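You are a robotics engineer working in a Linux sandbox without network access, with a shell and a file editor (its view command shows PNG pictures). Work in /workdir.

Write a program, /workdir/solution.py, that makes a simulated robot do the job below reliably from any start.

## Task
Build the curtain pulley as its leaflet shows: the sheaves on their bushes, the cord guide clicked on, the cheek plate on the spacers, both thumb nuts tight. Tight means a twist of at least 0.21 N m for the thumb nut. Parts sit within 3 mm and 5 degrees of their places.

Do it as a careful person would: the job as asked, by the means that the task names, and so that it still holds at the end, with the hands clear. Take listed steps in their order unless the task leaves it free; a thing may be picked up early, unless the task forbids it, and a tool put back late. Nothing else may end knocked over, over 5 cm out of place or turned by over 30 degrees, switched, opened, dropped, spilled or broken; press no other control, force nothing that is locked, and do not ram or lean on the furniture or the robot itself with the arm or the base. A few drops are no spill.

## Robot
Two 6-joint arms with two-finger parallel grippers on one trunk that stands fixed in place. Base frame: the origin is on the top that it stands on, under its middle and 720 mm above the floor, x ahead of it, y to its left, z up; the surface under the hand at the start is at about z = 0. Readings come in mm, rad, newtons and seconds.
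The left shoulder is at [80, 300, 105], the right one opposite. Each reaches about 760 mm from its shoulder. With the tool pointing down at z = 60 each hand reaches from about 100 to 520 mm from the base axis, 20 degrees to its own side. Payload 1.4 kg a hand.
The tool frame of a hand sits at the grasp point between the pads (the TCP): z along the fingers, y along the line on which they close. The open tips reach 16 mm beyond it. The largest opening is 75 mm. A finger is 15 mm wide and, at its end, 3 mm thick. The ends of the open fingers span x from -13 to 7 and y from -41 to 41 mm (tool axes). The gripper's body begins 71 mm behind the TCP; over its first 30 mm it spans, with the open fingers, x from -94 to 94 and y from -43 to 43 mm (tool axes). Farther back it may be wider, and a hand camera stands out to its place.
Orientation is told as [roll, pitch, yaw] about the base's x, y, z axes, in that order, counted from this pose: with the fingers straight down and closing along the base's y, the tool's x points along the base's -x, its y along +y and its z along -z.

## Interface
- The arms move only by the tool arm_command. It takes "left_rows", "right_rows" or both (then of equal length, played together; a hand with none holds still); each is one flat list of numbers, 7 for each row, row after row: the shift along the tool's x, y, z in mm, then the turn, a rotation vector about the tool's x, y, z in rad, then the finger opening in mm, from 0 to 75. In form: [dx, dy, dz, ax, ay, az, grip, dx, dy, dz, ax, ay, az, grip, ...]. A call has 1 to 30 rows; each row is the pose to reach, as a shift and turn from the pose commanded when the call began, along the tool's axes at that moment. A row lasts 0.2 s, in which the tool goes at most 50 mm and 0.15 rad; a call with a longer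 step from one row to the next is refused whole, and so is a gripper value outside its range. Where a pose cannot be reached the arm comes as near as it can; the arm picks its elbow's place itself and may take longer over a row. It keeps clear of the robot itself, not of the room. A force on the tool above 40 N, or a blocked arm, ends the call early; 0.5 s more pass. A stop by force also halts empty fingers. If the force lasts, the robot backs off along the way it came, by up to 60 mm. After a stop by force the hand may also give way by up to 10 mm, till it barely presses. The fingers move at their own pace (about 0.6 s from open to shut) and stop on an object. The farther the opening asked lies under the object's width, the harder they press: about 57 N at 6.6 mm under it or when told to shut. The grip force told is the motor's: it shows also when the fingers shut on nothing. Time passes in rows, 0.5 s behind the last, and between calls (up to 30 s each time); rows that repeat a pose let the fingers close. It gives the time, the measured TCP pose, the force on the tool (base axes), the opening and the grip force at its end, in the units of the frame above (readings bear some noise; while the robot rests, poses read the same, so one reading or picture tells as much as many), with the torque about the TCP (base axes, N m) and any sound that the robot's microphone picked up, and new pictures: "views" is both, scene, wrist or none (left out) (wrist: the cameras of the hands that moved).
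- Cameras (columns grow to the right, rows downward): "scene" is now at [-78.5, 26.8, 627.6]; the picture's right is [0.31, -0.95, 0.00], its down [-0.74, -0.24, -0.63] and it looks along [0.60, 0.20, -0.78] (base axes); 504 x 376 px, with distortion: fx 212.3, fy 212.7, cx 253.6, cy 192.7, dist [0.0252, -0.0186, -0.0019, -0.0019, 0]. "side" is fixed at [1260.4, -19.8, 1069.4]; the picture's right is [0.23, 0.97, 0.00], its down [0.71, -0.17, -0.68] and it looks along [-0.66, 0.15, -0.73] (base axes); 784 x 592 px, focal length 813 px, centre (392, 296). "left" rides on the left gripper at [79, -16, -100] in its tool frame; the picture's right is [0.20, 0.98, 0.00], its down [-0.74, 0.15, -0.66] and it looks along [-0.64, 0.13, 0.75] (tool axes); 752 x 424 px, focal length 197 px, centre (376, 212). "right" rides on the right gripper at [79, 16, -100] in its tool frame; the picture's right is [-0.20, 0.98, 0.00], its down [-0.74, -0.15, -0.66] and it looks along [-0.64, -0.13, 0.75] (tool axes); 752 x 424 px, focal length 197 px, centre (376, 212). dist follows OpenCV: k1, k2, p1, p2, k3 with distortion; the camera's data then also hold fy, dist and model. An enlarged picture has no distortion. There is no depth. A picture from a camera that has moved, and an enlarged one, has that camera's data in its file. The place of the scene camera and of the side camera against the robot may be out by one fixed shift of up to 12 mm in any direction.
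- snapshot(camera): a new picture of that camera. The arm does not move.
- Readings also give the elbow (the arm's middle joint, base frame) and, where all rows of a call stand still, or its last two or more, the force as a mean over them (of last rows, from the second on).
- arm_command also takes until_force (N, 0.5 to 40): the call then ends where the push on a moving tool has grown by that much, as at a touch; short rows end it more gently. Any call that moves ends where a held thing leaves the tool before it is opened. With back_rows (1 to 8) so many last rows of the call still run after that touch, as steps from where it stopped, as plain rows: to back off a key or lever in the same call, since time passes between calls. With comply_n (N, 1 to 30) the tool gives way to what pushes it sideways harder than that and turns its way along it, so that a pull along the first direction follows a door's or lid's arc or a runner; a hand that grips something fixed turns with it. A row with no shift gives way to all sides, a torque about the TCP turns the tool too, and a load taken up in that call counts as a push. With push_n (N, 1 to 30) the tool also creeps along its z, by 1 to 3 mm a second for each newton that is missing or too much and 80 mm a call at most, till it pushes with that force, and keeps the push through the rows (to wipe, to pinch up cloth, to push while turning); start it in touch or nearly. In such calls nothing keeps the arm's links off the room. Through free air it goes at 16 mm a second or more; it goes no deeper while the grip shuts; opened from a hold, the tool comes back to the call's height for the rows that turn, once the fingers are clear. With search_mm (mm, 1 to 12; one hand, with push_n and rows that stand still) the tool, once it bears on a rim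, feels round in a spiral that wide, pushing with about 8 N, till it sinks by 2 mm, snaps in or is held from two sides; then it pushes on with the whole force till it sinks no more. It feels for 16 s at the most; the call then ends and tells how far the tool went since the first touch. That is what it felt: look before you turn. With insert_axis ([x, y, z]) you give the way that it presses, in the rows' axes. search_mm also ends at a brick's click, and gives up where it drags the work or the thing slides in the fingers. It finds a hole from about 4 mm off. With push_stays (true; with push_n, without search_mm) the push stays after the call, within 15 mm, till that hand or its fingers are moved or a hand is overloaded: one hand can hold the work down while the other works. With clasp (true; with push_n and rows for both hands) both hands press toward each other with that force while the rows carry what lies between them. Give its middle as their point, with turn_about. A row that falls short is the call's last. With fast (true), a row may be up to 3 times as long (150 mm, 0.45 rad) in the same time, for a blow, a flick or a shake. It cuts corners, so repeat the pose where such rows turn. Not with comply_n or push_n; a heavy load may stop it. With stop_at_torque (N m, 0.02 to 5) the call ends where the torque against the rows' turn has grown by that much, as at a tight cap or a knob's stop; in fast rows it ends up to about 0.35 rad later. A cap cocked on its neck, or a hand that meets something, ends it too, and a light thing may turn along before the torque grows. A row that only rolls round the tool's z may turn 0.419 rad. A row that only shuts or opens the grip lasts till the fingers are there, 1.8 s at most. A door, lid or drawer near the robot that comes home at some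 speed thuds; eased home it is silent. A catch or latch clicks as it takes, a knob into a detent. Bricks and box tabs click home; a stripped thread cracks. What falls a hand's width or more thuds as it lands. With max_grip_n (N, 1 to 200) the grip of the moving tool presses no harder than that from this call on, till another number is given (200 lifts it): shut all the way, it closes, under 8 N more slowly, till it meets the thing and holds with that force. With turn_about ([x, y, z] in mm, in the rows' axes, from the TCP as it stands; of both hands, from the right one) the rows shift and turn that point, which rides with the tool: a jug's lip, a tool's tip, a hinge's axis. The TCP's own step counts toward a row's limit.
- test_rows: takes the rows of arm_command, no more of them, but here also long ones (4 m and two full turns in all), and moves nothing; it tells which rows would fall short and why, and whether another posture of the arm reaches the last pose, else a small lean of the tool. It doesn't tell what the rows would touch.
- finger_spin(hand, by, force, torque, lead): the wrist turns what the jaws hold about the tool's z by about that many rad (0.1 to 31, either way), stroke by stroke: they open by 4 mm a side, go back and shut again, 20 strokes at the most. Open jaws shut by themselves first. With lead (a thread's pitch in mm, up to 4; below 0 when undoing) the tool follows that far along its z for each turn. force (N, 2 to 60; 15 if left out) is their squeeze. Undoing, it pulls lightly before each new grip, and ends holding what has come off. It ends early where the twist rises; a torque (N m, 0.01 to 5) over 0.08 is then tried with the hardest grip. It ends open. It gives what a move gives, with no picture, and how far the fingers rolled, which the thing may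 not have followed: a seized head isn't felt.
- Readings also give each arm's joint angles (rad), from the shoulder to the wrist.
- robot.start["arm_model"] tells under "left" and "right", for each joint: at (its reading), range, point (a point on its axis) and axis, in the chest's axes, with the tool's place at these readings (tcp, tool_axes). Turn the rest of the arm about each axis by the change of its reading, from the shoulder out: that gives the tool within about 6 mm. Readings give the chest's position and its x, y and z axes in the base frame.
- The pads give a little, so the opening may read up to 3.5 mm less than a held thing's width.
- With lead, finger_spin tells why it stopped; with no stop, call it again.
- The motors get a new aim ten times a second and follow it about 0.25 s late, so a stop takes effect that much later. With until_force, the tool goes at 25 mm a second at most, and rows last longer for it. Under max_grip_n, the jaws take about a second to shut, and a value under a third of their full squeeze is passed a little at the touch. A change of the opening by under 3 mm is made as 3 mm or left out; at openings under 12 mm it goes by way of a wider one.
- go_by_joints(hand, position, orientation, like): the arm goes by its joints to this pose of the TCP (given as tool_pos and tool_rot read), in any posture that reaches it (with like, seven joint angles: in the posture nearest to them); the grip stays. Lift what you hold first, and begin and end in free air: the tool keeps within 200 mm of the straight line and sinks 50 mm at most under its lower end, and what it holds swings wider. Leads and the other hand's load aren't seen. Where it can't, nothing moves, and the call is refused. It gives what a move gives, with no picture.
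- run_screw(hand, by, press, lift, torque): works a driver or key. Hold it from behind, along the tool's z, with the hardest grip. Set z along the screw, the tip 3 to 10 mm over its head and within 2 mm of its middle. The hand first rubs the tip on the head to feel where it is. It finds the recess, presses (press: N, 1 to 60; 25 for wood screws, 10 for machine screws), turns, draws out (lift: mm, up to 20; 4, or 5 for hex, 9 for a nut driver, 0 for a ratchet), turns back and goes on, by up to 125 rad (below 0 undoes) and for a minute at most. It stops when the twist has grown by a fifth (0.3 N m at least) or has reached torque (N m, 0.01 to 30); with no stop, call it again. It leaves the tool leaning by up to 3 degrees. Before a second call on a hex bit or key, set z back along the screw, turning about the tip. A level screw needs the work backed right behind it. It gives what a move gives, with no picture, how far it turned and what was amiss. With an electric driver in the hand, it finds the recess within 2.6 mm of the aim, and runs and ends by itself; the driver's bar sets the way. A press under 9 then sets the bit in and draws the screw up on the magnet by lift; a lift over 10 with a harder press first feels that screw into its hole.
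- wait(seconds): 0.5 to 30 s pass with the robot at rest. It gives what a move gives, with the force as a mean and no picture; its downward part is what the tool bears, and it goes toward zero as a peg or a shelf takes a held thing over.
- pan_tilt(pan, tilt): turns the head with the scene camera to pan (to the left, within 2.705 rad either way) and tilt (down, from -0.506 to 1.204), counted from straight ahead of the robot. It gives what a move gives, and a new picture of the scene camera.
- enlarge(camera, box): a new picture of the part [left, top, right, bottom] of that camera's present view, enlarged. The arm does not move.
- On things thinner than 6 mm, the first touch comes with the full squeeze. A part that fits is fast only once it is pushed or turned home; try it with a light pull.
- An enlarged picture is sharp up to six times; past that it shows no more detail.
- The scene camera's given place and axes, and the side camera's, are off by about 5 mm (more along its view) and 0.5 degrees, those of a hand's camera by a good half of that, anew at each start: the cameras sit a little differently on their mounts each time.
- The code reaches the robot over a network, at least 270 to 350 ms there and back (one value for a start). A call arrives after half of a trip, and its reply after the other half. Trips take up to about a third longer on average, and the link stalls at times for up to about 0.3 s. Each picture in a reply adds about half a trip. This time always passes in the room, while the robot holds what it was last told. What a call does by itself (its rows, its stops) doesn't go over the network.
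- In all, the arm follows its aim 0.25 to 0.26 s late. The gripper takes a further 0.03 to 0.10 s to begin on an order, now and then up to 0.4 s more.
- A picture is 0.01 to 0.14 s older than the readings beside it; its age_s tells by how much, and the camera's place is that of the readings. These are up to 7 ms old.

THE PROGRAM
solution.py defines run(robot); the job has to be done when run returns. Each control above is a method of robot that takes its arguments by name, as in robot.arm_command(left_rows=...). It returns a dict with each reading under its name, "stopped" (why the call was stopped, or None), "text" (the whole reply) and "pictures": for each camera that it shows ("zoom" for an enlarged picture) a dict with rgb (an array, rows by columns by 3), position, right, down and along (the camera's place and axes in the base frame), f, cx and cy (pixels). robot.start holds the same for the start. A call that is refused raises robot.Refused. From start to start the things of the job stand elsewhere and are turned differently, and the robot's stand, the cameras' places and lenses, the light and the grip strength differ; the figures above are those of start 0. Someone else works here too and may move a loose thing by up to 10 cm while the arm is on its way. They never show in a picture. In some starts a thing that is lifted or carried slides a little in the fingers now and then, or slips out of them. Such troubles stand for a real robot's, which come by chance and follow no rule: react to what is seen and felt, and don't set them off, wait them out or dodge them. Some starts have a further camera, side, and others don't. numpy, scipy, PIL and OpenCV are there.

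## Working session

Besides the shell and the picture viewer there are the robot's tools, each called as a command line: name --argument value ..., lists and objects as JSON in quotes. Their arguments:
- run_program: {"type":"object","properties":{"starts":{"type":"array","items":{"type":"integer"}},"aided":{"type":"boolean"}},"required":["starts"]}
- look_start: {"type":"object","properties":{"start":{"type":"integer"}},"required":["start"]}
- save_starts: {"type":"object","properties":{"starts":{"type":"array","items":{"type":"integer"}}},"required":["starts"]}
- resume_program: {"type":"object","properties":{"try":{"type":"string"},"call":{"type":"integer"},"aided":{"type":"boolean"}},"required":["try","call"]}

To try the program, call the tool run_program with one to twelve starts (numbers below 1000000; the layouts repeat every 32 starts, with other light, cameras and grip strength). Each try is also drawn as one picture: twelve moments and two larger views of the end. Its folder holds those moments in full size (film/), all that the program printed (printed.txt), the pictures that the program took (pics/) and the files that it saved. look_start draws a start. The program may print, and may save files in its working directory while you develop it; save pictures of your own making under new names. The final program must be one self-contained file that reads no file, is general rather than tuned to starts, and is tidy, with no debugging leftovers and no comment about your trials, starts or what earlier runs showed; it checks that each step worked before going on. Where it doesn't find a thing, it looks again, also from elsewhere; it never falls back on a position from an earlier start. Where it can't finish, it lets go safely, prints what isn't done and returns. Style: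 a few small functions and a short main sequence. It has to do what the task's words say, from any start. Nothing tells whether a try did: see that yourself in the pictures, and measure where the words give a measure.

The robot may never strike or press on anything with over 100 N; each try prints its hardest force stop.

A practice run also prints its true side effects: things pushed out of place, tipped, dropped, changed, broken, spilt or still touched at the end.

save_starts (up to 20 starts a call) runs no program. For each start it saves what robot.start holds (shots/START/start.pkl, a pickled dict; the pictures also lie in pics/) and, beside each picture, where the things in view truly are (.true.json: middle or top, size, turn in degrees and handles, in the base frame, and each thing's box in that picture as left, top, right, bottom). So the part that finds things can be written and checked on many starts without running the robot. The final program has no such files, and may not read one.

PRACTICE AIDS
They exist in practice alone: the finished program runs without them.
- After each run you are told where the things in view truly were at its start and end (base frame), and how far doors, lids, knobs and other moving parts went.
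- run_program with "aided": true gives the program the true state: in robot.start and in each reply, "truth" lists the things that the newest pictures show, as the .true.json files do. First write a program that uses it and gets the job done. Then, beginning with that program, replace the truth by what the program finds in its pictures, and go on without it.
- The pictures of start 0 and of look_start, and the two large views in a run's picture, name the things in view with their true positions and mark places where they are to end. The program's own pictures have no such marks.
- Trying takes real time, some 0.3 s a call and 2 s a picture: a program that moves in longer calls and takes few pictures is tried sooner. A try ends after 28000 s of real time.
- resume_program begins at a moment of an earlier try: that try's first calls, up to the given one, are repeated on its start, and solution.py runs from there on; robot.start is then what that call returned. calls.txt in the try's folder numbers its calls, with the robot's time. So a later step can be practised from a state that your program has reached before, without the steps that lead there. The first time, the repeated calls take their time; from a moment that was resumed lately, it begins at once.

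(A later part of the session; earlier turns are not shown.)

View /workdir/dev/s.png

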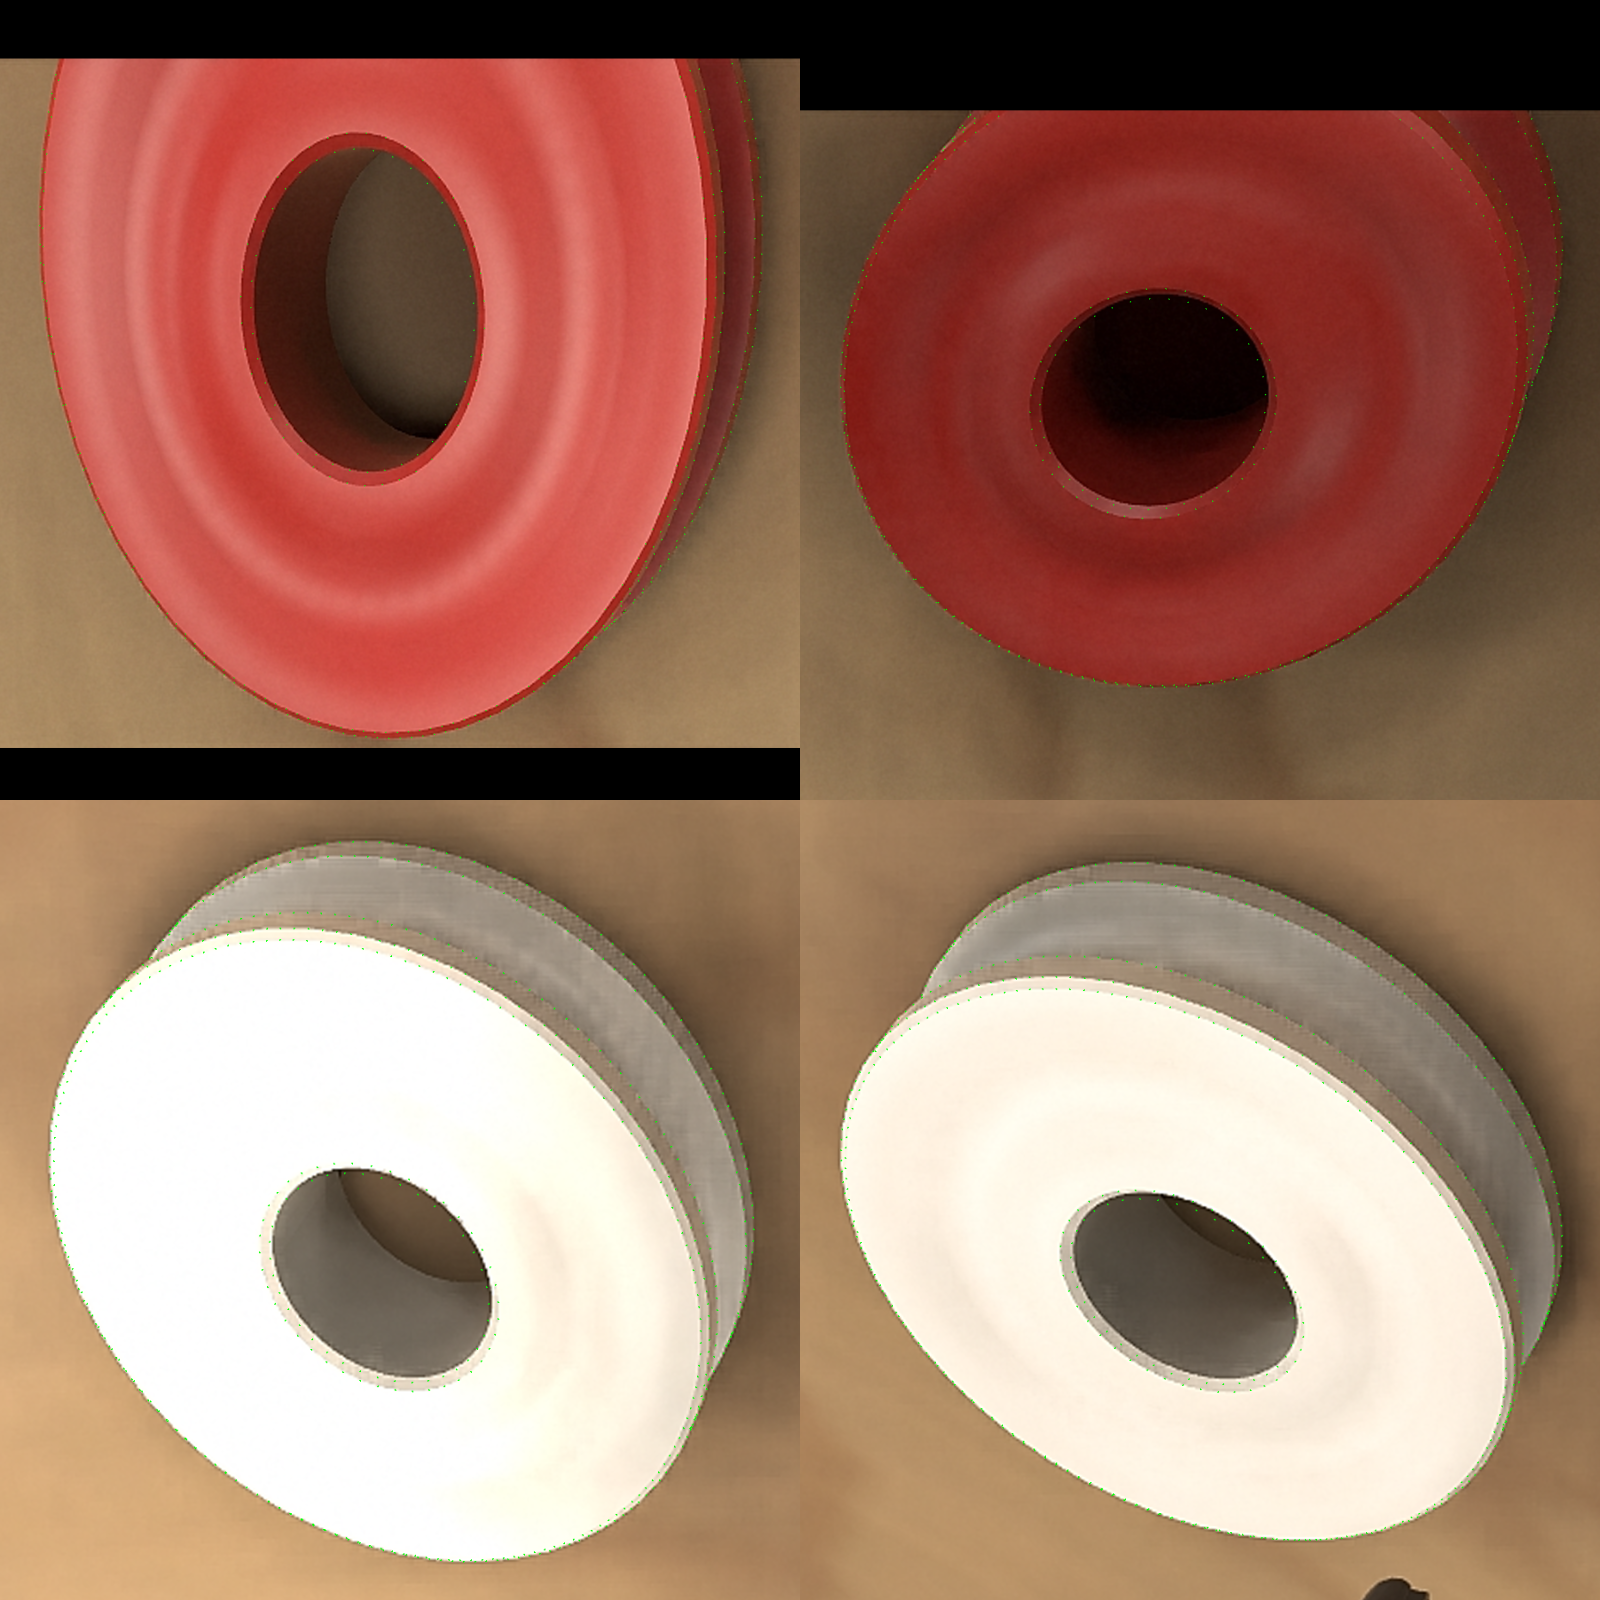

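```bash
cd /workdir && ls src dev runs && wc -l src/*.py
```

```text
dev:
ba.py
build.py
cal1.pkl
cal1.py
cal2.py
cal3.pkl
cal3.py
col.py
env.py
ff.pkl
ff2.pkl
fing2.py
fing3.py
geo2.py
geo3.py
geo4.py
geo5.py
geo6.py
geo_frame.py
layouts.png
layouts.py
load.py
mk.sh
mos.py
s.png
s2.png
sheet.py
t_find.py
t_fing.py
t_kin.py
t_plan.py

runs:
003_start1
004_start1
005_start1
006_start1
007_start1
008_start0
008_start12
008_start13
008_start15
008_start18
008_start2
008_start21
008_start25
008_start3
008_start31
008_start6
008_start9
009_start1
010_start1
011_start1
012_start1
013_start1

src:
a_base.py
b_kin.py
c_vision.py
d_things.py
e_find.py
f_arm.py
g_plan.py
h_work.py
x_collect.py
x_collect2.py
x_collect3.py
x_devarm.py
x_jit.py
x_log.py
x_main1.py
x_stiff.py
x_survey.py
   59 src/a_base.py
   29 src/b_kin.py
  220 src/c_vision.py
   62 src/d_things.py
   99 src/e_find.py
  109 src/f_arm.py
  123 src/g_plan.py
  186 src/h_work.py
   28 src/x_collect.py
   36 src/x_collect2.py
   21 src/x_collect3.py
   44 src/x_devarm.py
   22 src/x_jit.py
   72 src/x_log.py
   15 src/x_main1.py
   21 src/x_stiff.py
   21 src/x_survey.py
 1167 total
```

```bash
cd /workdir && cat src/a_base.py src/b_kin.py src/c_vision.py
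```

```text
import collections
import copy
import functools
import itertools

import cv2
import numpy as np
from scipy.optimize import least_squares
from scipy.spatial import ConvexHull
from scipy.spatial.transform import Rotation

EX, EY, EZ = np.eye(3)
DOWN = np.diag([-1.0, 1.0, -1.0])


def turn(vector):
    return cv2.Rodrigues(np.asarray(vector, float))[0]


def turn_of(matrix):
    return Rotation.from_matrix(matrix[:3, :3]).as_rotvec()


def pose(place=(0, 0, 0), axes=np.eye(3)):
    T = np.eye(4)
    T[:3, :3], T[:3, 3] = axes, place
    return T


def inv(T):
    return pose(-T[:3, :3].T @ T[:3, 3], T[:3, :3].T)


def apply(T, points):
    return np.asarray(points, float) @ T[:3, :3].T + T[:3, 3]


def shifted(T, shift):
    return pose(T[:3, 3] + shift, T[:3, :3])


def norm(v):
    return np.linalg.norm(v, axis=-1)


def unit(v):
    return v / np.maximum(norm(v), 1e-9)[..., None]


def blend(A, B, s):
    return pose(A[:3, 3] + s * (B[:3, 3] - A[:3, 3]), A[:3, :3] @ turn(s * turn_of(inv(A) @ B)))


def yawed(angle, place=(0, 0, 0)):
    return pose(place, turn(EZ * angle))


def heading(T):
    return np.arctan2(T[1, 0], T[0, 0])


SHOULDER, UPPER, FORE, FORE_BEND, WRIST, HAND, CRANK = (20.0, 105.0), 264.0, 252.2, 0.240, 73.9, 166.4, 44.2
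LIMITS = np.array([[-2.5, 2.5], [-1.53, 2.05], [0.3, 3.05], [-1.53, 1.53], [-1.53, 1.53], [-2.05, 2.05]])


def links(side, q):
    """Poses of the six links and, last, of the tool, for joint angles in this program's own convention."""
    steps = [((60, 300 * side, 0), EZ * q[0]), ((SHOULDER[0], 0, SHOULDER[1]), EY * q[1]),
             ((0, 0, UPPER), EY * (q[2] - FORE_BEND)), ((0, 0, FORE), EY * (q[3] + FORE_BEND)),
             ((0, 0, WRIST), EX * q[4]), ((0, 0, 0), EZ * q[5]), ((CRANK, 0, HAND), (0, 0, 0))]
    chain = [np.eye(4)]
    for place, vector in steps:
        chain.append(chain[-1] @ pose(place, turn(vector)))
    return chain[1:]


def joints(side, T):
    """Joint angles that put the tool at T; beyond the arm's length, those of the stretched arm."""
    w = apply(T, (-CRANK, 0, -HAND)) - (60, 300 * side, 0)
    yaw = np.arctan2(w[1], w[0])
    R = turn(-EZ * yaw) @ T[:3, :3]
    pitch, lean = np.arctan2(R[0, 2], R[2, 2]) % (2 * np.pi), -np.arcsin(np.clip(R[1, 2], -1, 1))
    roll = np.arctan2(R[1, 0], R[1, 1])
    x, z = np.hypot(w[0], w[1]) - SHOULDER[0] - WRIST * np.sin(pitch), w[2] - SHOULDER[1] - WRIST * np.cos(pitch)
    cosine = (x * x + z * z - UPPER ** 2 - FORE ** 2) / (2 * UPPER * FORE)
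    bend = np.arccos(np.clip(cosine, -1, 1))
    shoulder = np.arctan2(x, z) - np.arctan2(FORE * np.sin(bend), UPPER + FORE * np.cos(bend))
    return np.array([yaw, shoulder, bend + FORE_BEND, pitch - shoulder - bend - FORE_BEND, lean, roll])


class Shape:
    """A rigid thing: turned bodies along its z, boxes, drawn lines such as rims, and rods and hulls without edges."""

    def __init__(self, turned=(), boxes=(), lines=(), rods=(), hulls=(), step=1.5):
        self.rods, self.sides, lines = list(rods), [], list(lines)
        hulls = list(hulls) + [corners(*box) for box in boxes]
        self.hulls = [np.unique(ConvexHull(hull).equations.round(6), axis=0) for hull in hulls]
        for (x, y), profile in turned:
            lines += [circle((x, y, z), r) for r, z in profile]
            for (r0, z0), (r1, z1) in zip(profile, profile[1:]):
                if z1 > z0:
                    self.rods.append((x, y, min(r0, r1), z0, z1))
                if z1 > z0 and r0 == r1:
                    self.sides += [(x, y, z, r0) for z in np.arange(z0 + step / 2, z1, step)]
        for (x0, y0, z0), (x1, y1, z1) in boxes:
            ring = [(x0, y0), (x1, y0), (x1, y1), (x0, y1), (x0, y0)]
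            lines += [[(x, y, z) for x, y in ring] for z in (z0, z1)]
            lines += [[(x, y, z0), (x, y, z1)] for x, y in ring[:4]]
        points, ways = [], []
        for line in lines:
            for a, b in zip(np.array(line, float), np.array(line, float)[1:]):
                n = int(norm(b - a) / (2 * step)) + 1
                points += [a + (b - a) * (k + 0.5) / n for k in range(n)]
                ways += [unit(b - a)] * n
        self.points, self.ways, self.sides = np.reshape(points, (-1, 3)), np.reshape(ways, (-1, 3)), np.reshape(self.sides, (-1, 4))
        self.radius = max(norm(p) for p in itertools.chain(points, *hulls, [(x, y, z) for x, y, _, _, z in self.rods]))

    def edges(self, eye):
        """Points and directions of all edges, with the limbs of the round bodies as seen from eye."""
        toward = eye[:2] - self.sides[:, :2]
        angle, spread = np.arctan2(toward[:, 1], toward[:, 0]), np.arccos(np.minimum(self.sides[:, 3] / norm(toward), 1))
        limbs = [self.sides[:, :3] + self.sides[:, 3:] * np.c_[np.cos(a), np.sin(a), 0 * a]
                 for a in (angle + spread, angle - spread)]
        return np.vstack([self.points] + limbs), np.vstack([self.ways, np.tile(EZ, (2 * len(angle), 1))])

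    def hides(self, points, eye, grow=-0.12):
        """Which points lie behind or within this shape, seen from eye."""
        ray = eye - points
        ray[np.abs(ray) < 1e-6] = 1e-6
        hidden = np.zeros(len(points), bool)
        for faces in self.hulls:
            rate = ray @ faces[:, :3].T + 1e-9
            cut = (grow - points @ faces[:, :3].T - faces[:, 3]) / rate
            hidden |= np.where(rate < 0, cut, 0).max(1, initial=0) < np.where(rate > 0, cut, 1).min(1, initial=1)
        flat = (ray[:, :2] ** 2).sum(1)
        for x, y, r, z0, z1 in self.rods:
            a, b = (z0 - grow - points[:, 2]) / ray[:, 2], (z1 + grow - points[:, 2]) / ray[:, 2]
            first, last = np.maximum(np.minimum(a, b), 0), np.minimum(np.maximum(a, b), 1)
            off = points[:, :2] - (x, y)
            nearest = np.clip(-(off * ray[:, :2]).sum(1) / flat, first, last)
            hidden |= (first < last) & (norm(off + nearest[:, None] * ray[:, :2]) < r + grow)
        return hidden

    def distance(self, points):
        """How far each point lies outside this shape, at least."""
        x, y, r, z0, z1 = np.reshape(self.rods, (-1, 5, 1)).transpose(1, 0, 2)
        rods = np.maximum(np.hypot(points[:, 0] - x, points[:, 1] - y) - r, np.maximum(z0 - points[:, 2], points[:, 2] - z1))
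        return np.vstack([rods] + [(points @ faces[:, :3].T + faces[:, 3]).max(1) for faces in self.hulls]).min(0)


def corners(low, high):
    return list(itertools.product(*zip(low, high)))


def circle(centre, radius, u=EX, v=EY):
    n = int(np.clip(radius * 4, 24, 80))
    angle = np.linspace(0, 2 * np.pi, n + 1)[:, None]
    return np.array(centre) + (u * np.cos(angle) + v * np.sin(angle)) * radius / np.cos(np.pi / n)


class View:
    """A picture without distortion and the pose of its camera."""

    def __init__(self, picture, camera=None):
        self.rgb, self.f, self.centre = picture["rgb"], picture["f"], np.array([picture["cx"], picture["cy"]]) - 0.5
        self.told = pose(picture["position"], np.c_[picture["right"], picture["down"], picture["along"]])
        self.camera = self.told if camera is None else camera
        self.image = cv2.GaussianBlur(np.sqrt(self.rgb.astype(np.float32) + 8) * 22, (0, 0), 0.7)
        self.size = np.array(self.rgb.shape[1::-1])

    def around(self, place, radius):
        """The part of the picture that shows a ball around a place."""
        middle, half = self.project(place), radius * self.f / max(apply(inv(self.camera), place)[2], 20) * 1.3 + 12
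        low = np.clip(middle - half, 0, self.size - 24).astype(int)
        high = np.clip(middle + half, low + 24, self.size).astype(int)
        part = copy.copy(self)
        part.rgb, part.image = self.rgb[low[1]:high[1], low[0]:high[0]], self.image[low[1]:high[1], low[0]:high[0]]
        part.centre, part.size = self.centre - low, high - low
        return part

    def project(self, points):
        p = apply(inv(self.camera), points)
        return p[..., :2] / np.maximum(p[..., 2:], 1e-3) * self.f + self.centre

    def ray(self, pixels):
        p = (np.asarray(pixels, float) - self.centre) / self.f
        return np.concatenate([p, np.ones_like(p[..., :1])], -1) @ self.camera[:3, :3].T

    def on_level(self, pixels, z):
        ray = self.ray(pixels)
        return self.camera[:3, 3] + ray * (z - self.camera[2, 3]) / ray[..., 2:]

    def within(self, pixels, border=2):
        return np.all((pixels > border) & (pixels < self.size - 1 - border), -1)

    def sample(self, pixels, image=None):
        p = np.asarray(pixels, np.float32).reshape(len(pixels), -1, 2)
        values = cv2.remap(self.image if image is None else image, p, None, cv2.INTER_LINEAR, None, cv2.BORDER_REPLICATE)
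        return values.reshape(np.shape(pixels)[:-1] + (-1,))

    def outline(self, shape, T, others=()):
        """The edge points of a shape at T that this view shows: their places, pixels and normals in the picture."""
        eye = self.camera[:3, 3]
        points, ways = shape.edges(apply(inv(T), eye))
        seen = ~shape.hides(points, apply(inv(T), eye))
        points, ways = apply(T, points[seen]), ways[seen] @ T[:3, :3].T
        seen = self.within(self.project(points))
        for other, U in others:
            seen &= ~other.hides(apply(inv(U), points), apply(inv(U), eye), 0.3)
        pixels = self.project(points[seen])
        way = unit(self.project(points[seen] + 0.1 * ways[seen]) - pixels)
        return points[seen], pixels, np.c_[-way[:, 1], way[:, 0]]

    def edge_offsets(self, pixels, normals, reach):
        """How far along each normal the likeliest edge lies, and how clear it is from 0 to 1."""
        step = max(0.5, reach / 16)
        offsets = np.arange(-reach - 2 * step, reach + 2.1 * step, step)
        line = pixels[:, None] + offsets[:, None] * normals[:, None]
        way = np.c_[normals[:, 1], -normals[:, 0]][:, None]
        profile = sum(self.sample(line + s * way) for s in (-1.5, 0, 1.5)) / 3
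        slope = norm(profile[:, 2:] - profile[:, :-2]) / (2 * step) / np.sqrt(3)
        before, here, after = slope[:, :-2], slope[:, 1:-1], slope[:, 2:]
        clear = here / (here + 6) * (here >= before) * (here > after)
        k = np.argmax(clear * np.exp(-0.7 * (offsets[2:-2] / reach) ** 2), 1)
        before, here, after, clear = (a[np.arange(len(k)), k] for a in (before, here, after, clear))
        between = 0.5 * (before - after) / np.minimum(before - 2 * here + after, -1e-6)
        return offsets[2:-2][k] + np.clip(between, -1, 1) * step, clear


def refine(views, shape, T, spread, others=(), reach=4.0, prior=None):
    """Fit a shape's pose to the edges in the views.

    spread: how far the pose may lie from prior, as three shifts and three turns in the shape's own axes.
    Returns the pose, the share of the outline that lies on edges, and the information matrix of the fit.
    """
    prior = T if prior is None else prior
    stiff = np.diag(1 / np.square(spread))
    for shrink in (1, 1, 0.6, 0.35, 0.2, 0.1, 0, 0):
        rows, gaps, weights, widths = [], [], [], []
        for view in views:
            points, pixels, normals = view.outline(shape, T, others)
            if len(points) < 8:
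                continue
            scale = view.f / norm(points - view.camera[:3, 3]).mean()
            width = max(2.0, reach * shrink * scale)
            gap, clear = view.edge_offsets(pixels, normals, width)
            slope = np.stack([((view.project(points + 0.01 * axis) - pixels) * normals).sum(1) * 100
                              for axis in T[:3, :3].T], 1)
            rows.append(np.c_[slope, np.cross(apply(inv(T), points), slope)])
            gaps.append(gap)
            weights.append(clear)
            widths.append(np.full(len(gap), width))
        if not rows:
            return T, 0.0, np.zeros((6, 6))
        J, gap, clear, width = (np.concatenate(a) for a in (rows, gaps, weights, widths))
        back = inv(T) @ prior
        change = np.zeros(6)
        for narrow in (0.6, 0.4, 0.3, 0.3):
            weight = clear ** 2 / (1 + ((gap - J @ change) / (narrow * width)) ** 2) ** 2 / (0.5 * width) ** 2
            information = J.T @ (J * weight[:, None])
            change = np.linalg.solve(information + stiff, J.T @ (gap * weight) + stiff @ np.r_[back[:3, 3], turn_of(back)])
        T = T @ pose(change[:3], turn(change[3:]))
    return T, float(np.mean((np.abs(gap - J @ change) < 1.2) * np.minimum(clear * 2, 1))), information


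def edge_maps(view, shrink):
    """How clear an edge is at each place of the shrunken picture, for each of twelve directions of its normal."""
    small = cv2.GaussianBlur(cv2.resize(view.image, None, fx=1 / shrink, fy=1 / shrink, interpolation=cv2.INTER_AREA), (0, 0), 0.6)
    gx, gy = cv2.Sobel(small, -1, 1, 0) / 8, cv2.Sobel(small, -1, 0, 1) / 8
    xx, yy, xy = (gx * gx).mean(2), (gy * gy).mean(2), (gx * gy).mean(2)
    strength, angle = np.sqrt(xx + yy), 0.5 * np.arctan2(2 * xy, xx - yy)
    maps = []
    for k in range(12):
        clear = strength / (strength + 8) * np.cos(angle - k * np.pi / 12) ** 8
        maps.append(cv2.GaussianBlur(clear - cv2.blur(clear, (7, 7)) * 0.7, (0, 0), 0.7).astype(np.float32))
    return maps


def seek(view, shape, guesses, radius, others=(), level=False, keep=3):
    """The poses, best first, at which a shape's outline matches the picture within radius of the guesses.

    The shape is shifted across the line of sight, or with level, at its height.
    """
    eye, start = view.camera[:3, 3], guesses[0][:3, 3]
    scale = view.f / max(apply(inv(view.camera), start)[2], 20)
    extent = np.ptp(shape.points, axis=0).max()
    shrink = max(1.0, scale * max(0.6, extent / 150))
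    maps, reach = edge_maps(view, shrink), int(radius * scale / shrink) + 1
    maps = [np.pad(m, reach + 1) for m in maps]
    falloff = 1 - 0.25 * (np.mgrid[-reach:reach + 1, -reach:reach + 1] ** 2).sum(0) / reach ** 2
    found = []
    for T in guesses:
        _, pixels, normals = view.outline(shape, T, others)
        if len(pixels) < 12:
            continue
        every = len(pixels) // 250 + 1
        cells = np.rint((pixels[::every] + 0.5) / shrink - 0.5).astype(int) + 1
        kinds = np.rint(np.arctan2(normals[::every, 1], normals[::every, 0]) * 12 / np.pi).astype(int) % 12
        score = sum(maps[k][v:v + 2 * reach + 1, u:u + 2 * reach + 1] for k, (u, v) in zip(kinds, cells))
        score = score * falloff / len(cells)
        for _ in range(keep):
            v, u = np.unravel_index(np.argmax(score), score.shape)
            middle = apply(T, shape.points.mean(0))
            pixel = view.project(middle) + (np.array([u, v]) - reach) * shrink
            place = view.on_level(pixel, middle[2]) if level else eye + unit(view.ray(pixel)) * norm(middle - eye)
            found.append((score[v, u], shifted(T, place - middle)))
            score[max(v - 3, 0):v + 4, max(u - 3, 0):u + 4] = -1
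    return [T for _, T in sorted(found, key=lambda f: -f[0])[:keep]]
```

```bash
cd /workdir && cat src/d_things.py src/e_find.py src/f_arm.py
```

```text
def star(z):
    angle = np.linspace(0, 2 * np.pi, 73)
    radius = 13.87 + 1.71 * np.cos(6 * angle)
    return np.c_[radius * np.cos(angle), radius * np.sin(angle), np.full(73, z)]


def resting(height, *tilts, about=EY):
    """Poses in which a part rests on the top, each given by its tilt in degrees and the height of its middle."""
    return [pose((0, 0, z), turn(about * np.radians(tilt))) @ pose((0, 0, -height / 2)) for tilt, z in tilts]


STUDS, AXLES, PEGS, DECK = 92.0, 41.0, (42.0, -53.0), 8.0
FRAME = Shape(
    [((s * x, y), [(r, DECK), (r, top - bevel), (r - 1, top)]) for s in (-1, 1)
     for x, y, r, top, bevel in ((STUDS, 0, 4, 58, 2), (AXLES, 0, 5, 40, 1), (*PEGS, 3, 22, 1))],
    [((-109.7, -67.8, 2), (109.7, 66, 7.8)), ((-109.7, 60.1, 7.8), (109.7, 66, 41.6))])
LEAN = pose(axes=turn(EX * np.radians(62)))
LEAFLET = Shape(
    lines=[apply(LEAN, [(u, v, 0) for u, v in outline + outline[:1]]) for outline in (
        [(-210, 3), (210, 3), (210, 300), (-210, 300)], [(45, 13), (157, 13), (157, 83), (45, 83)],
        [(-124, 91), (-44, 66), (-44, 50), (-68, 14), (-159, 43), (-130, 70)])],
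    hulls=[[(x, y, z) for x in (-210, 210) for y, z in ((0, 0), (141, 265), (146, 265), (5, 0))],
           [(x, y, z) for x in (-140, 140) for y, z in ((5, 0), (112, 200), (193, 0))],
           corners((-210, 5, 0), (210, 193, 3))], step=3)
REST = Shape(hulls=[corners((s * 60, -27.5, 0), (s * 77.5, 27.5, 16)) for s in (-1, 1)])
MAST = Shape(rods=[(0, 0, 45, 0, 110), (0, 0, 22, 110, 700)])
SHEAVE = Shape([((0, 0), [(28.5, 0.6), (28.5, 1.6)]), ((0, 0), [(28.5, 16.4), (28.5, 17.4)])],
               lines=[circle((0, 0, z), 9.5) for z in (0.8, 17.2)], rods=[(0, 0, 22, 0.8, 17.2)], step=0.8)

# period: the turn about its z after which a part looks the same, 0 if round; tips: how far over its underside the
# fingertips hold it; rests: the ways in which it may lie, the one in which it is laid out first.
Kind = collections.namedtuple("Kind", "name shape colour size period tips rests")
BUSH = Kind("bush", Shape([((0, 0), [(13, 0.5), (13, 2.6)]), ((0, 0), [(9, 3), (9, 23.4)])],
                          lines=[circle((0, 0, z), 5.5) for z in (0.5, 23.4)], step=0.6),
            "bronze", (26, 18, 24), 0, 8, resting(24, (0, 12), (79, 11), (180, 12)))
RED = Kind("red sheave", SHEAVE, "red", (57, 57, 18), 0, 2, resting(18, (0, 9)))
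WHITE = RED._replace(name="white sheave", colour="pale")
SPACER = Kind("spacer", Shape([((0, 0), [(8.45, 0), (9, 0.6), (9, 23.4), (8.45, 24)])],
                              lines=[circle((0, 0, z), 5.05) for z in (0, 24)], step=0.6),
              "pale", (18, 18, 24), 0, 7, resting(24, (0, 12), (90, 9)))
GUIDE = Kind("cord guide", Shape(
    boxes=[((-52, -8.9, 0.1), (52, 8.9, 21.9))],
    lines=[circle((x, y, 11), 4.1, EX, EZ) for x in (-13, 13) for y in (-8.9, 8.9)]
    + [circle((x, 0, z), 3.6) for x in (-PEGS[0], PEGS[0]) for z in (0.1, 21.9)], step=0.8),
    "blue", (104, 18, 22), np.pi, 6, resting(22, (90, 9), (0, 11), about=EX))
PLATE = Kind("cheek plate", Shape(
    boxes=[((-110, -18.9, 0), (110, 18.9, 6))],
    lines=[circle((s * x, 0, z), r) for s in (-1, 1) for x, r in ((AXLES, 6), (STUDS, 4.95)) for z in (0, 6)]),
    "pale", (220, 38, 6), np.pi, -4, resting(6, (0, 19), (0, 3)))
NUT = Kind("thumb nut", Shape([((0, 0), [(8.5, 0.2), (8.5, 6)])], lines=[star(6.4), star(17.6)]
                              + [circle((0, 0, z), 4.7) for z in (0.2, 17.6)], rods=[(0, 0, 13.2, 6.4, 17.6)], step=0.6),
           "yellow", (31, 28, 18), np.pi / 3, 4, resting(18, (0, 9), (180, 9), (90, 13.7)))

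# place: where the part's underside ends up on the frame; entry: the height at which it meets its pins.
Seat = collections.namedtuple("Seat", "kind place entry")
STEPS = ([Seat(BUSH, (x, 0, DECK), 40) for x in (-AXLES, AXLES)]
         + [Seat(kind, (x, 0, 11), 32) for kind, x in ((RED, -AXLES), (WHITE, AXLES))]
         + [Seat(SPACER, (x, 0, DECK), 58) for x in (-STUDS, STUDS)]
         + [Seat(GUIDE, (0, PEGS[1], DECK), 22), Seat(PLATE, (0, 0, 32), 58)]
         + [Seat(NUT, (x, 0, 38), 58) for x in (-STUDS, STUDS)])


FLAT, LOOSE = [15, 15, 15, 0.01, 0.01, 0.1], [30, 30, 30, 0.1, 0.1, 0.1]


def stitch(tiles):
    """One picture from enlarged parts of the same view."""
    f = np.mean([t["f"] for t in tiles])
    corners = np.array([(np.array([(0, 0), t["rgb"].shape[1::-1]]) - (t["cx"], t["cy"])) * f / t["f"] for t in tiles])
    low = corners[:, 0].min(0)
    size = tuple((corners[:, 1].max(0) - low).astype(int))
    total, weights = np.zeros(size[::-1] + (3,), np.float32), np.full(size[::-1], 1e-3, np.float32)
    for tile, (corner, _) in zip(tiles, corners):
        k = f / tile["f"]
        move = np.c_[np.eye(2) * k, corner - low + (k - 1) / 2]
        ramps = [np.minimum(np.arange(n), np.arange(n)[::-1]) for n in tile["rgb"].shape[:2]]
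        weight = cv2.warpAffine(np.minimum.outer(*ramps).astype(np.float32), move, size)
        total += cv2.warpAffine(tile["rgb"], move, size, flags=cv2.INTER_CUBIC) * weight[..., None]
        weights += weight
    return dict(tiles[0], rgb=(total / weights[..., None] + 0.5).astype(np.uint8), f=f, cx=-low[0], cy=-low[1])


def colour_masks(view):
    """Where the picture has each of the parts' colours, judged against the wood of the top."""
    logs = np.log(cv2.GaussianBlur(view.rgb, (0, 0), 0.8).astype(np.float32) + 10)
    tones = np.dstack([logs[..., 0] - logs[..., 1], logs[..., 2] - logs[..., 1], logs.mean(2)])
    some = tones[::5, ::5].reshape(-1, 3)
    warmth = some[:, 0] - some[:, 1]
    wood = np.median(some[warmth > 0.6 * np.percentile(warmth, 90)], 0)
    red, blue, light = np.moveaxis(tones - wood, 2, 0)
    plain = (blue > 0.14) & (blue < 0.45) & (red < -0.06)
    return {"red": (red > 0.35) & (blue > -0.05), "blue": (blue > 0.5) & (red < -0.25),
            "yellow": (blue < -0.2) & (red < 0.15), "bronze": (blue < -0.22) & (red > 0.02),
            "pale": plain & (light > -0.05), "dark": plain & (light < -0.05)}


def blobs(view, mask, height, width, count, others=()):
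    """The places at a height where a patch of that width stands out from its surroundings in a mask."""
    step = max(1.5, width / 10)
    grid = np.stack(np.meshgrid(np.arange(-120, 880, step), np.arange(-720, 720, step), [height]), -1)[:, :, 0]
    pixels = view.project(grid)
    plan = view.sample(pixels, mask.astype(np.float32))[..., 0] * view.within(pixels)
    score = cv2.GaussianBlur(plan, (0, 0), 0.35 * width / step) - cv2.GaussianBlur(plan, (0, 0), 0.9 * width / step)
    span = int(width / step) | 1
    peaks = (score == cv2.dilate(score, np.ones((span, span)))) & (score > 0.03)
    places = grid[peaks][np.argsort(-score[peaks])]
    for other, U in others:
        places = places[~other.hides(apply(inv(U), places), apply(inv(U), view.camera[:3, 3]), 2)]
    return places[:count]


def best_fit(view, shape, guesses, radius, spread=FLAT, others=(), level=True, reach=2.5, keep=3):
    """The pose near the guesses at which a shape fits best, its score and its information matrix."""
    middle = apply(guesses[0], shape.points.mean(0))
    part = view.around(middle, radius + norm(shape.points - shape.points.mean(0)).max())
    fits = [refine([part], shape, T, spread, others, reach) for T in seek(part, shape, guesses, radius, others, level, keep)]
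    return max(fits, key=lambda fit: fit[1], default=(guesses[0], 0.0, np.zeros((6, 6))))


def find_frame(view, masks):
    fits = [best_fit(view, FRAME, [yawed(a, place * (1, 1, 0)) for a in np.radians(np.arange(0, 360, 4))], 50, reach=4)
            for place in blobs(view, masks["dark"], DECK, 130, 3)]
    T, score, _ = max(fits, key=lambda fit: fit[1], default=(None, 0, None))
    return T if score > 0.6 else None


def find_leaflet(view, masks):
    fits = []
    for place in blobs(view, masks["pale"], 130, 250, 4):
        facing = np.arctan2(place[1], place[0]) - np.pi / 2
        guesses = [yawed(facing + a, place * (1, 1, 0)) @ pose((x, -70, 0))
                   for x in (0, -110, 110) for a in np.radians(np.arange(-75, 76, 3))]
        fits.append(best_fit(view, LEAFLET, guesses, 90, [30, 30, 5, 0.01, 0.01, 0.1], reach=12, keep=5))
    T, score, _ = max(fits, key=lambda fit: fit[1], default=(None, 0, None))
    return T, score


def find_parts(view, masks, kind, others, fallen=False):
    """Poses and scores, best first, of the parts of a kind that stand, or with fallen, that lie any way."""
    found = []
    top = apply(kind.rests[0], kind.shape.points)[:, 2].max()
    for place in blobs(view, masks[kind.colour], top, kind.size[1], 12 if kind.colour == "pale" else 5, others):
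        if any(norm(T[:2, 3] - place[:2]) < kind.size[0] / 2 and score > 0.75 for T, score in found):
            continue
        fits = []
        for rest in kind.rests if fallen else kind.rests[:1]:
            period = kind.period if abs(rest[2, 2]) > 0.99 else 2 * np.pi
            angles = np.arange(0, period + 0.01, min(0.2, 12 / kind.size[0]))
            guesses = [yawed(a, place * (1, 1, 0)) @ rest for a in angles]
            spread = np.r_[[5] * 3, np.maximum(np.abs(rest[2, :3]) * 0.2, 0.01)]
            fits.append(best_fit(view, kind.shape, guesses, 0.45 * kind.size[0] + 8, spread, others, keep=2))
        T, score, _ = max(fits, key=lambda fit: fit[1])
        hull = np.zeros(view.size[::-1], np.uint8)
        cv2.fillConvexPoly(hull, cv2.convexHull(view.project(apply(T, kind.shape.points)).astype(np.int32)), 1)
        if masks[kind.colour][hull > 0].sum() > 0.15 * hull.sum():
            found.append((T, score))
    found.sort(key=lambda fit: -fit[1])
    return [(T, score) for k, (T, score) in enumerate(found)
            if all(norm(T[:2, 3] - U[:2, 3]) > kind.size[1] * 0.8 for U, _ in found[:k])]


OPEN = 75.0
FINGER = np.array([(-62, -61, 28), (-12.9, -26.5, 7.8), (15.2, -7.7, 3.1)])  # z, back edge's x and thickness
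ARM_BALLS = ([(1, 0, 0, z, 48) for z in np.linspace(40, UPPER, 6)]
             + [(2, -58 * s, 0, FORE - 238 * s, 46) for s in np.linspace(0, 1, 7)]
             + [(3, 0, 0, 70, 40), (3, -45, 0, 70, 40), (5, 0, 0, 35, 37), (5, 0, 0, 62, 37)]
             + [(6, x, y, -84, 20) for x in (-78, -55, -32, -10) for y in (-28, 0, 28)])


@functools.lru_cache(None)
def hand_shape(gap):
    """The gripper at an opening, in the tool's frame."""
    lines, hulls = [], [corners((-94, -45, -130), (6, 45, -62))]
    for flip in ((1, 1, 1), (1, -1, 1)):
        slices = [corners((back, 0, z), (5.6, thickness, z)) for z, back, thickness in FINGER]
        edges = [(5.2, 3.2, 14.4), (5.7, 7.75, -12.9), (5.9, 22.9, -49)], [(5.2, 0.2, 15.3), (-7.7, 0, 14), (-46, 0, -41)]
        lines += [(edge + EY * gap / 2) * flip for edge in edges]
        hulls += [(a + b + EY * gap / 2) * flip for a, b in zip(slices, slices[1:])]
    return Shape(lines=lines, hulls=hulls, step=0.5)


@functools.lru_cache(None)
def body_balls(side, gap):
    """Balls that fill an arm, each as its link, its place on that link and its radius."""
    balls = ARM_BALLS + [(6, 79 - 16 * k, (3 * k - 16) * side, -100 - 5 * k, 10 if k else 19) for k in range(5)]
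    for z in (13.7, 10, 5, -1, -8, -16, -26, -38, -52):
        back, r = np.interp(z, FINGER[:, 0], FINGER[:, 1]), np.interp(z, FINGER[:, 0], FINGER[:, 2]) / 2
        balls += [(6, x, s * (gap / 2 + r), z, r) for s in (-1, 1) for x in np.linspace(back + r, 5.6 - r, 4)]
    return np.array(balls)


class Arm:
    """An arm with its hand camera. Poses are true ones: errors holds how they differ from the readings."""

    def __init__(self, robot, name):
        self.robot, self.name, self.side = robot, name, 1 if name == "left" else -1
        self.reply, self.lens = robot.start, View(robot.start["pictures"][name])
        self.told_mount = self.mount = inv(self.reading()) @ self.lens.told
        self.errors, self.gap, self.load, self.tuned = np.zeros(18), OPEN, None, False

    def value(self, name):
        return np.array(self.reply[f"{self.name}_{name}"])

    def reading(self):
        return pose(self.value("tool_pos"), Rotation.from_euler("xyz", self.value("tool_rot")).as_matrix() @ DOWN)

    def angles(self):
        return joints(self.side, self.reading())

    def offsets(self, errors):
        """The errors as joint offsets, a move of the arm's foot and a move of the tool."""
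        foot = pose((60, 300 * self.side, 0))
        return (errors[:6], foot @ pose(errors[6:9], turn(errors[9:12])) @ inv(foot),
                pose(errors[12:15], turn(errors[15:])))

    def chain(self, q, errors=None):
        bias, foot, tip = self.offsets(self.errors if errors is None else errors)
        chain = foot @ np.array(links(self.side, q + bias))
        chain[-1] = chain[-1] @ tip
        return chain

    def tool(self):
        return self.chain(self.angles())[-1]

    def solve(self, T):
        bias, foot, tip = self.offsets(self.errors)
        return joints(self.side, inv(foot) @ T @ inv(tip)) - bias

    def follow(self, path, pace=1.0, **options):
        """Go through a list of joint angles, by straight lines of the tool. Returns why the arm stopped, if it did."""
        poses = [self.reading()]
        for q in path:
            A, B = poses[-1], links(self.side, q)[-1]
            count = int(max(norm(B[:3, 3] - A[:3, 3]) / 45, norm(turn_of(inv(A) @ B)) / 0.135) / pace) + 1
            poses += [blend(A, B, (k + 1) / count) for k in range(count)]
        for first in range(1, len(poses), 30):
            steps = [inv(poses[first - 1]) @ T for T in poses[first:first + 30]]
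            rows = [float(x) for D in steps for x in (*D[:3, 3], *turn_of(D), self.gap)]
            self.reply = self.robot.arm_command(**{f"{self.name}_rows": rows}, **options)
            if self.reply["stopped"]:
                return self.reply["stopped"]
        return None

    def move(self, T, within=None, **options):
        """Move straight to a pose; with within, go on correcting until the tool is that near."""
        for _ in range(4):
            stopped = self.follow([self.solve(T)], **options)
            if stopped or within is None or norm(self.tool()[:3, 3] - T[:3, 3]) < within:
                break
        return stopped

    def grip(self, gap):
        self.gap = float(min(gap, OPEN))
        self.follow([self.angles()] * 2)
        return self.value("finger_gap")

    def hand(self):
        """The gripper's shape and pose as it hides things."""
        return hand_shape(round(float(self.value("finger_gap")), 1)), self.tool()

    def look(self, place, radius):
        """An enlarged view from the hand's camera of a ball around a place."""
        self.lens.camera = self.tool() @ self.mount
        reach = radius * self.lens.f / norm(place - self.lens.camera[:3, 3])
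        half = self.lens.size / 2 * np.clip(reach * 2 / self.lens.size[1], 1 / 6, 1)
        middle = np.clip(self.lens.project(place), half, self.lens.size - half)
        box = [int(a) for a in (*(middle - half), *(middle + half))]
        return View(self.robot.enlarge(camera=self.name, box=box)["pictures"]["zoom"], self.lens.camera)
```

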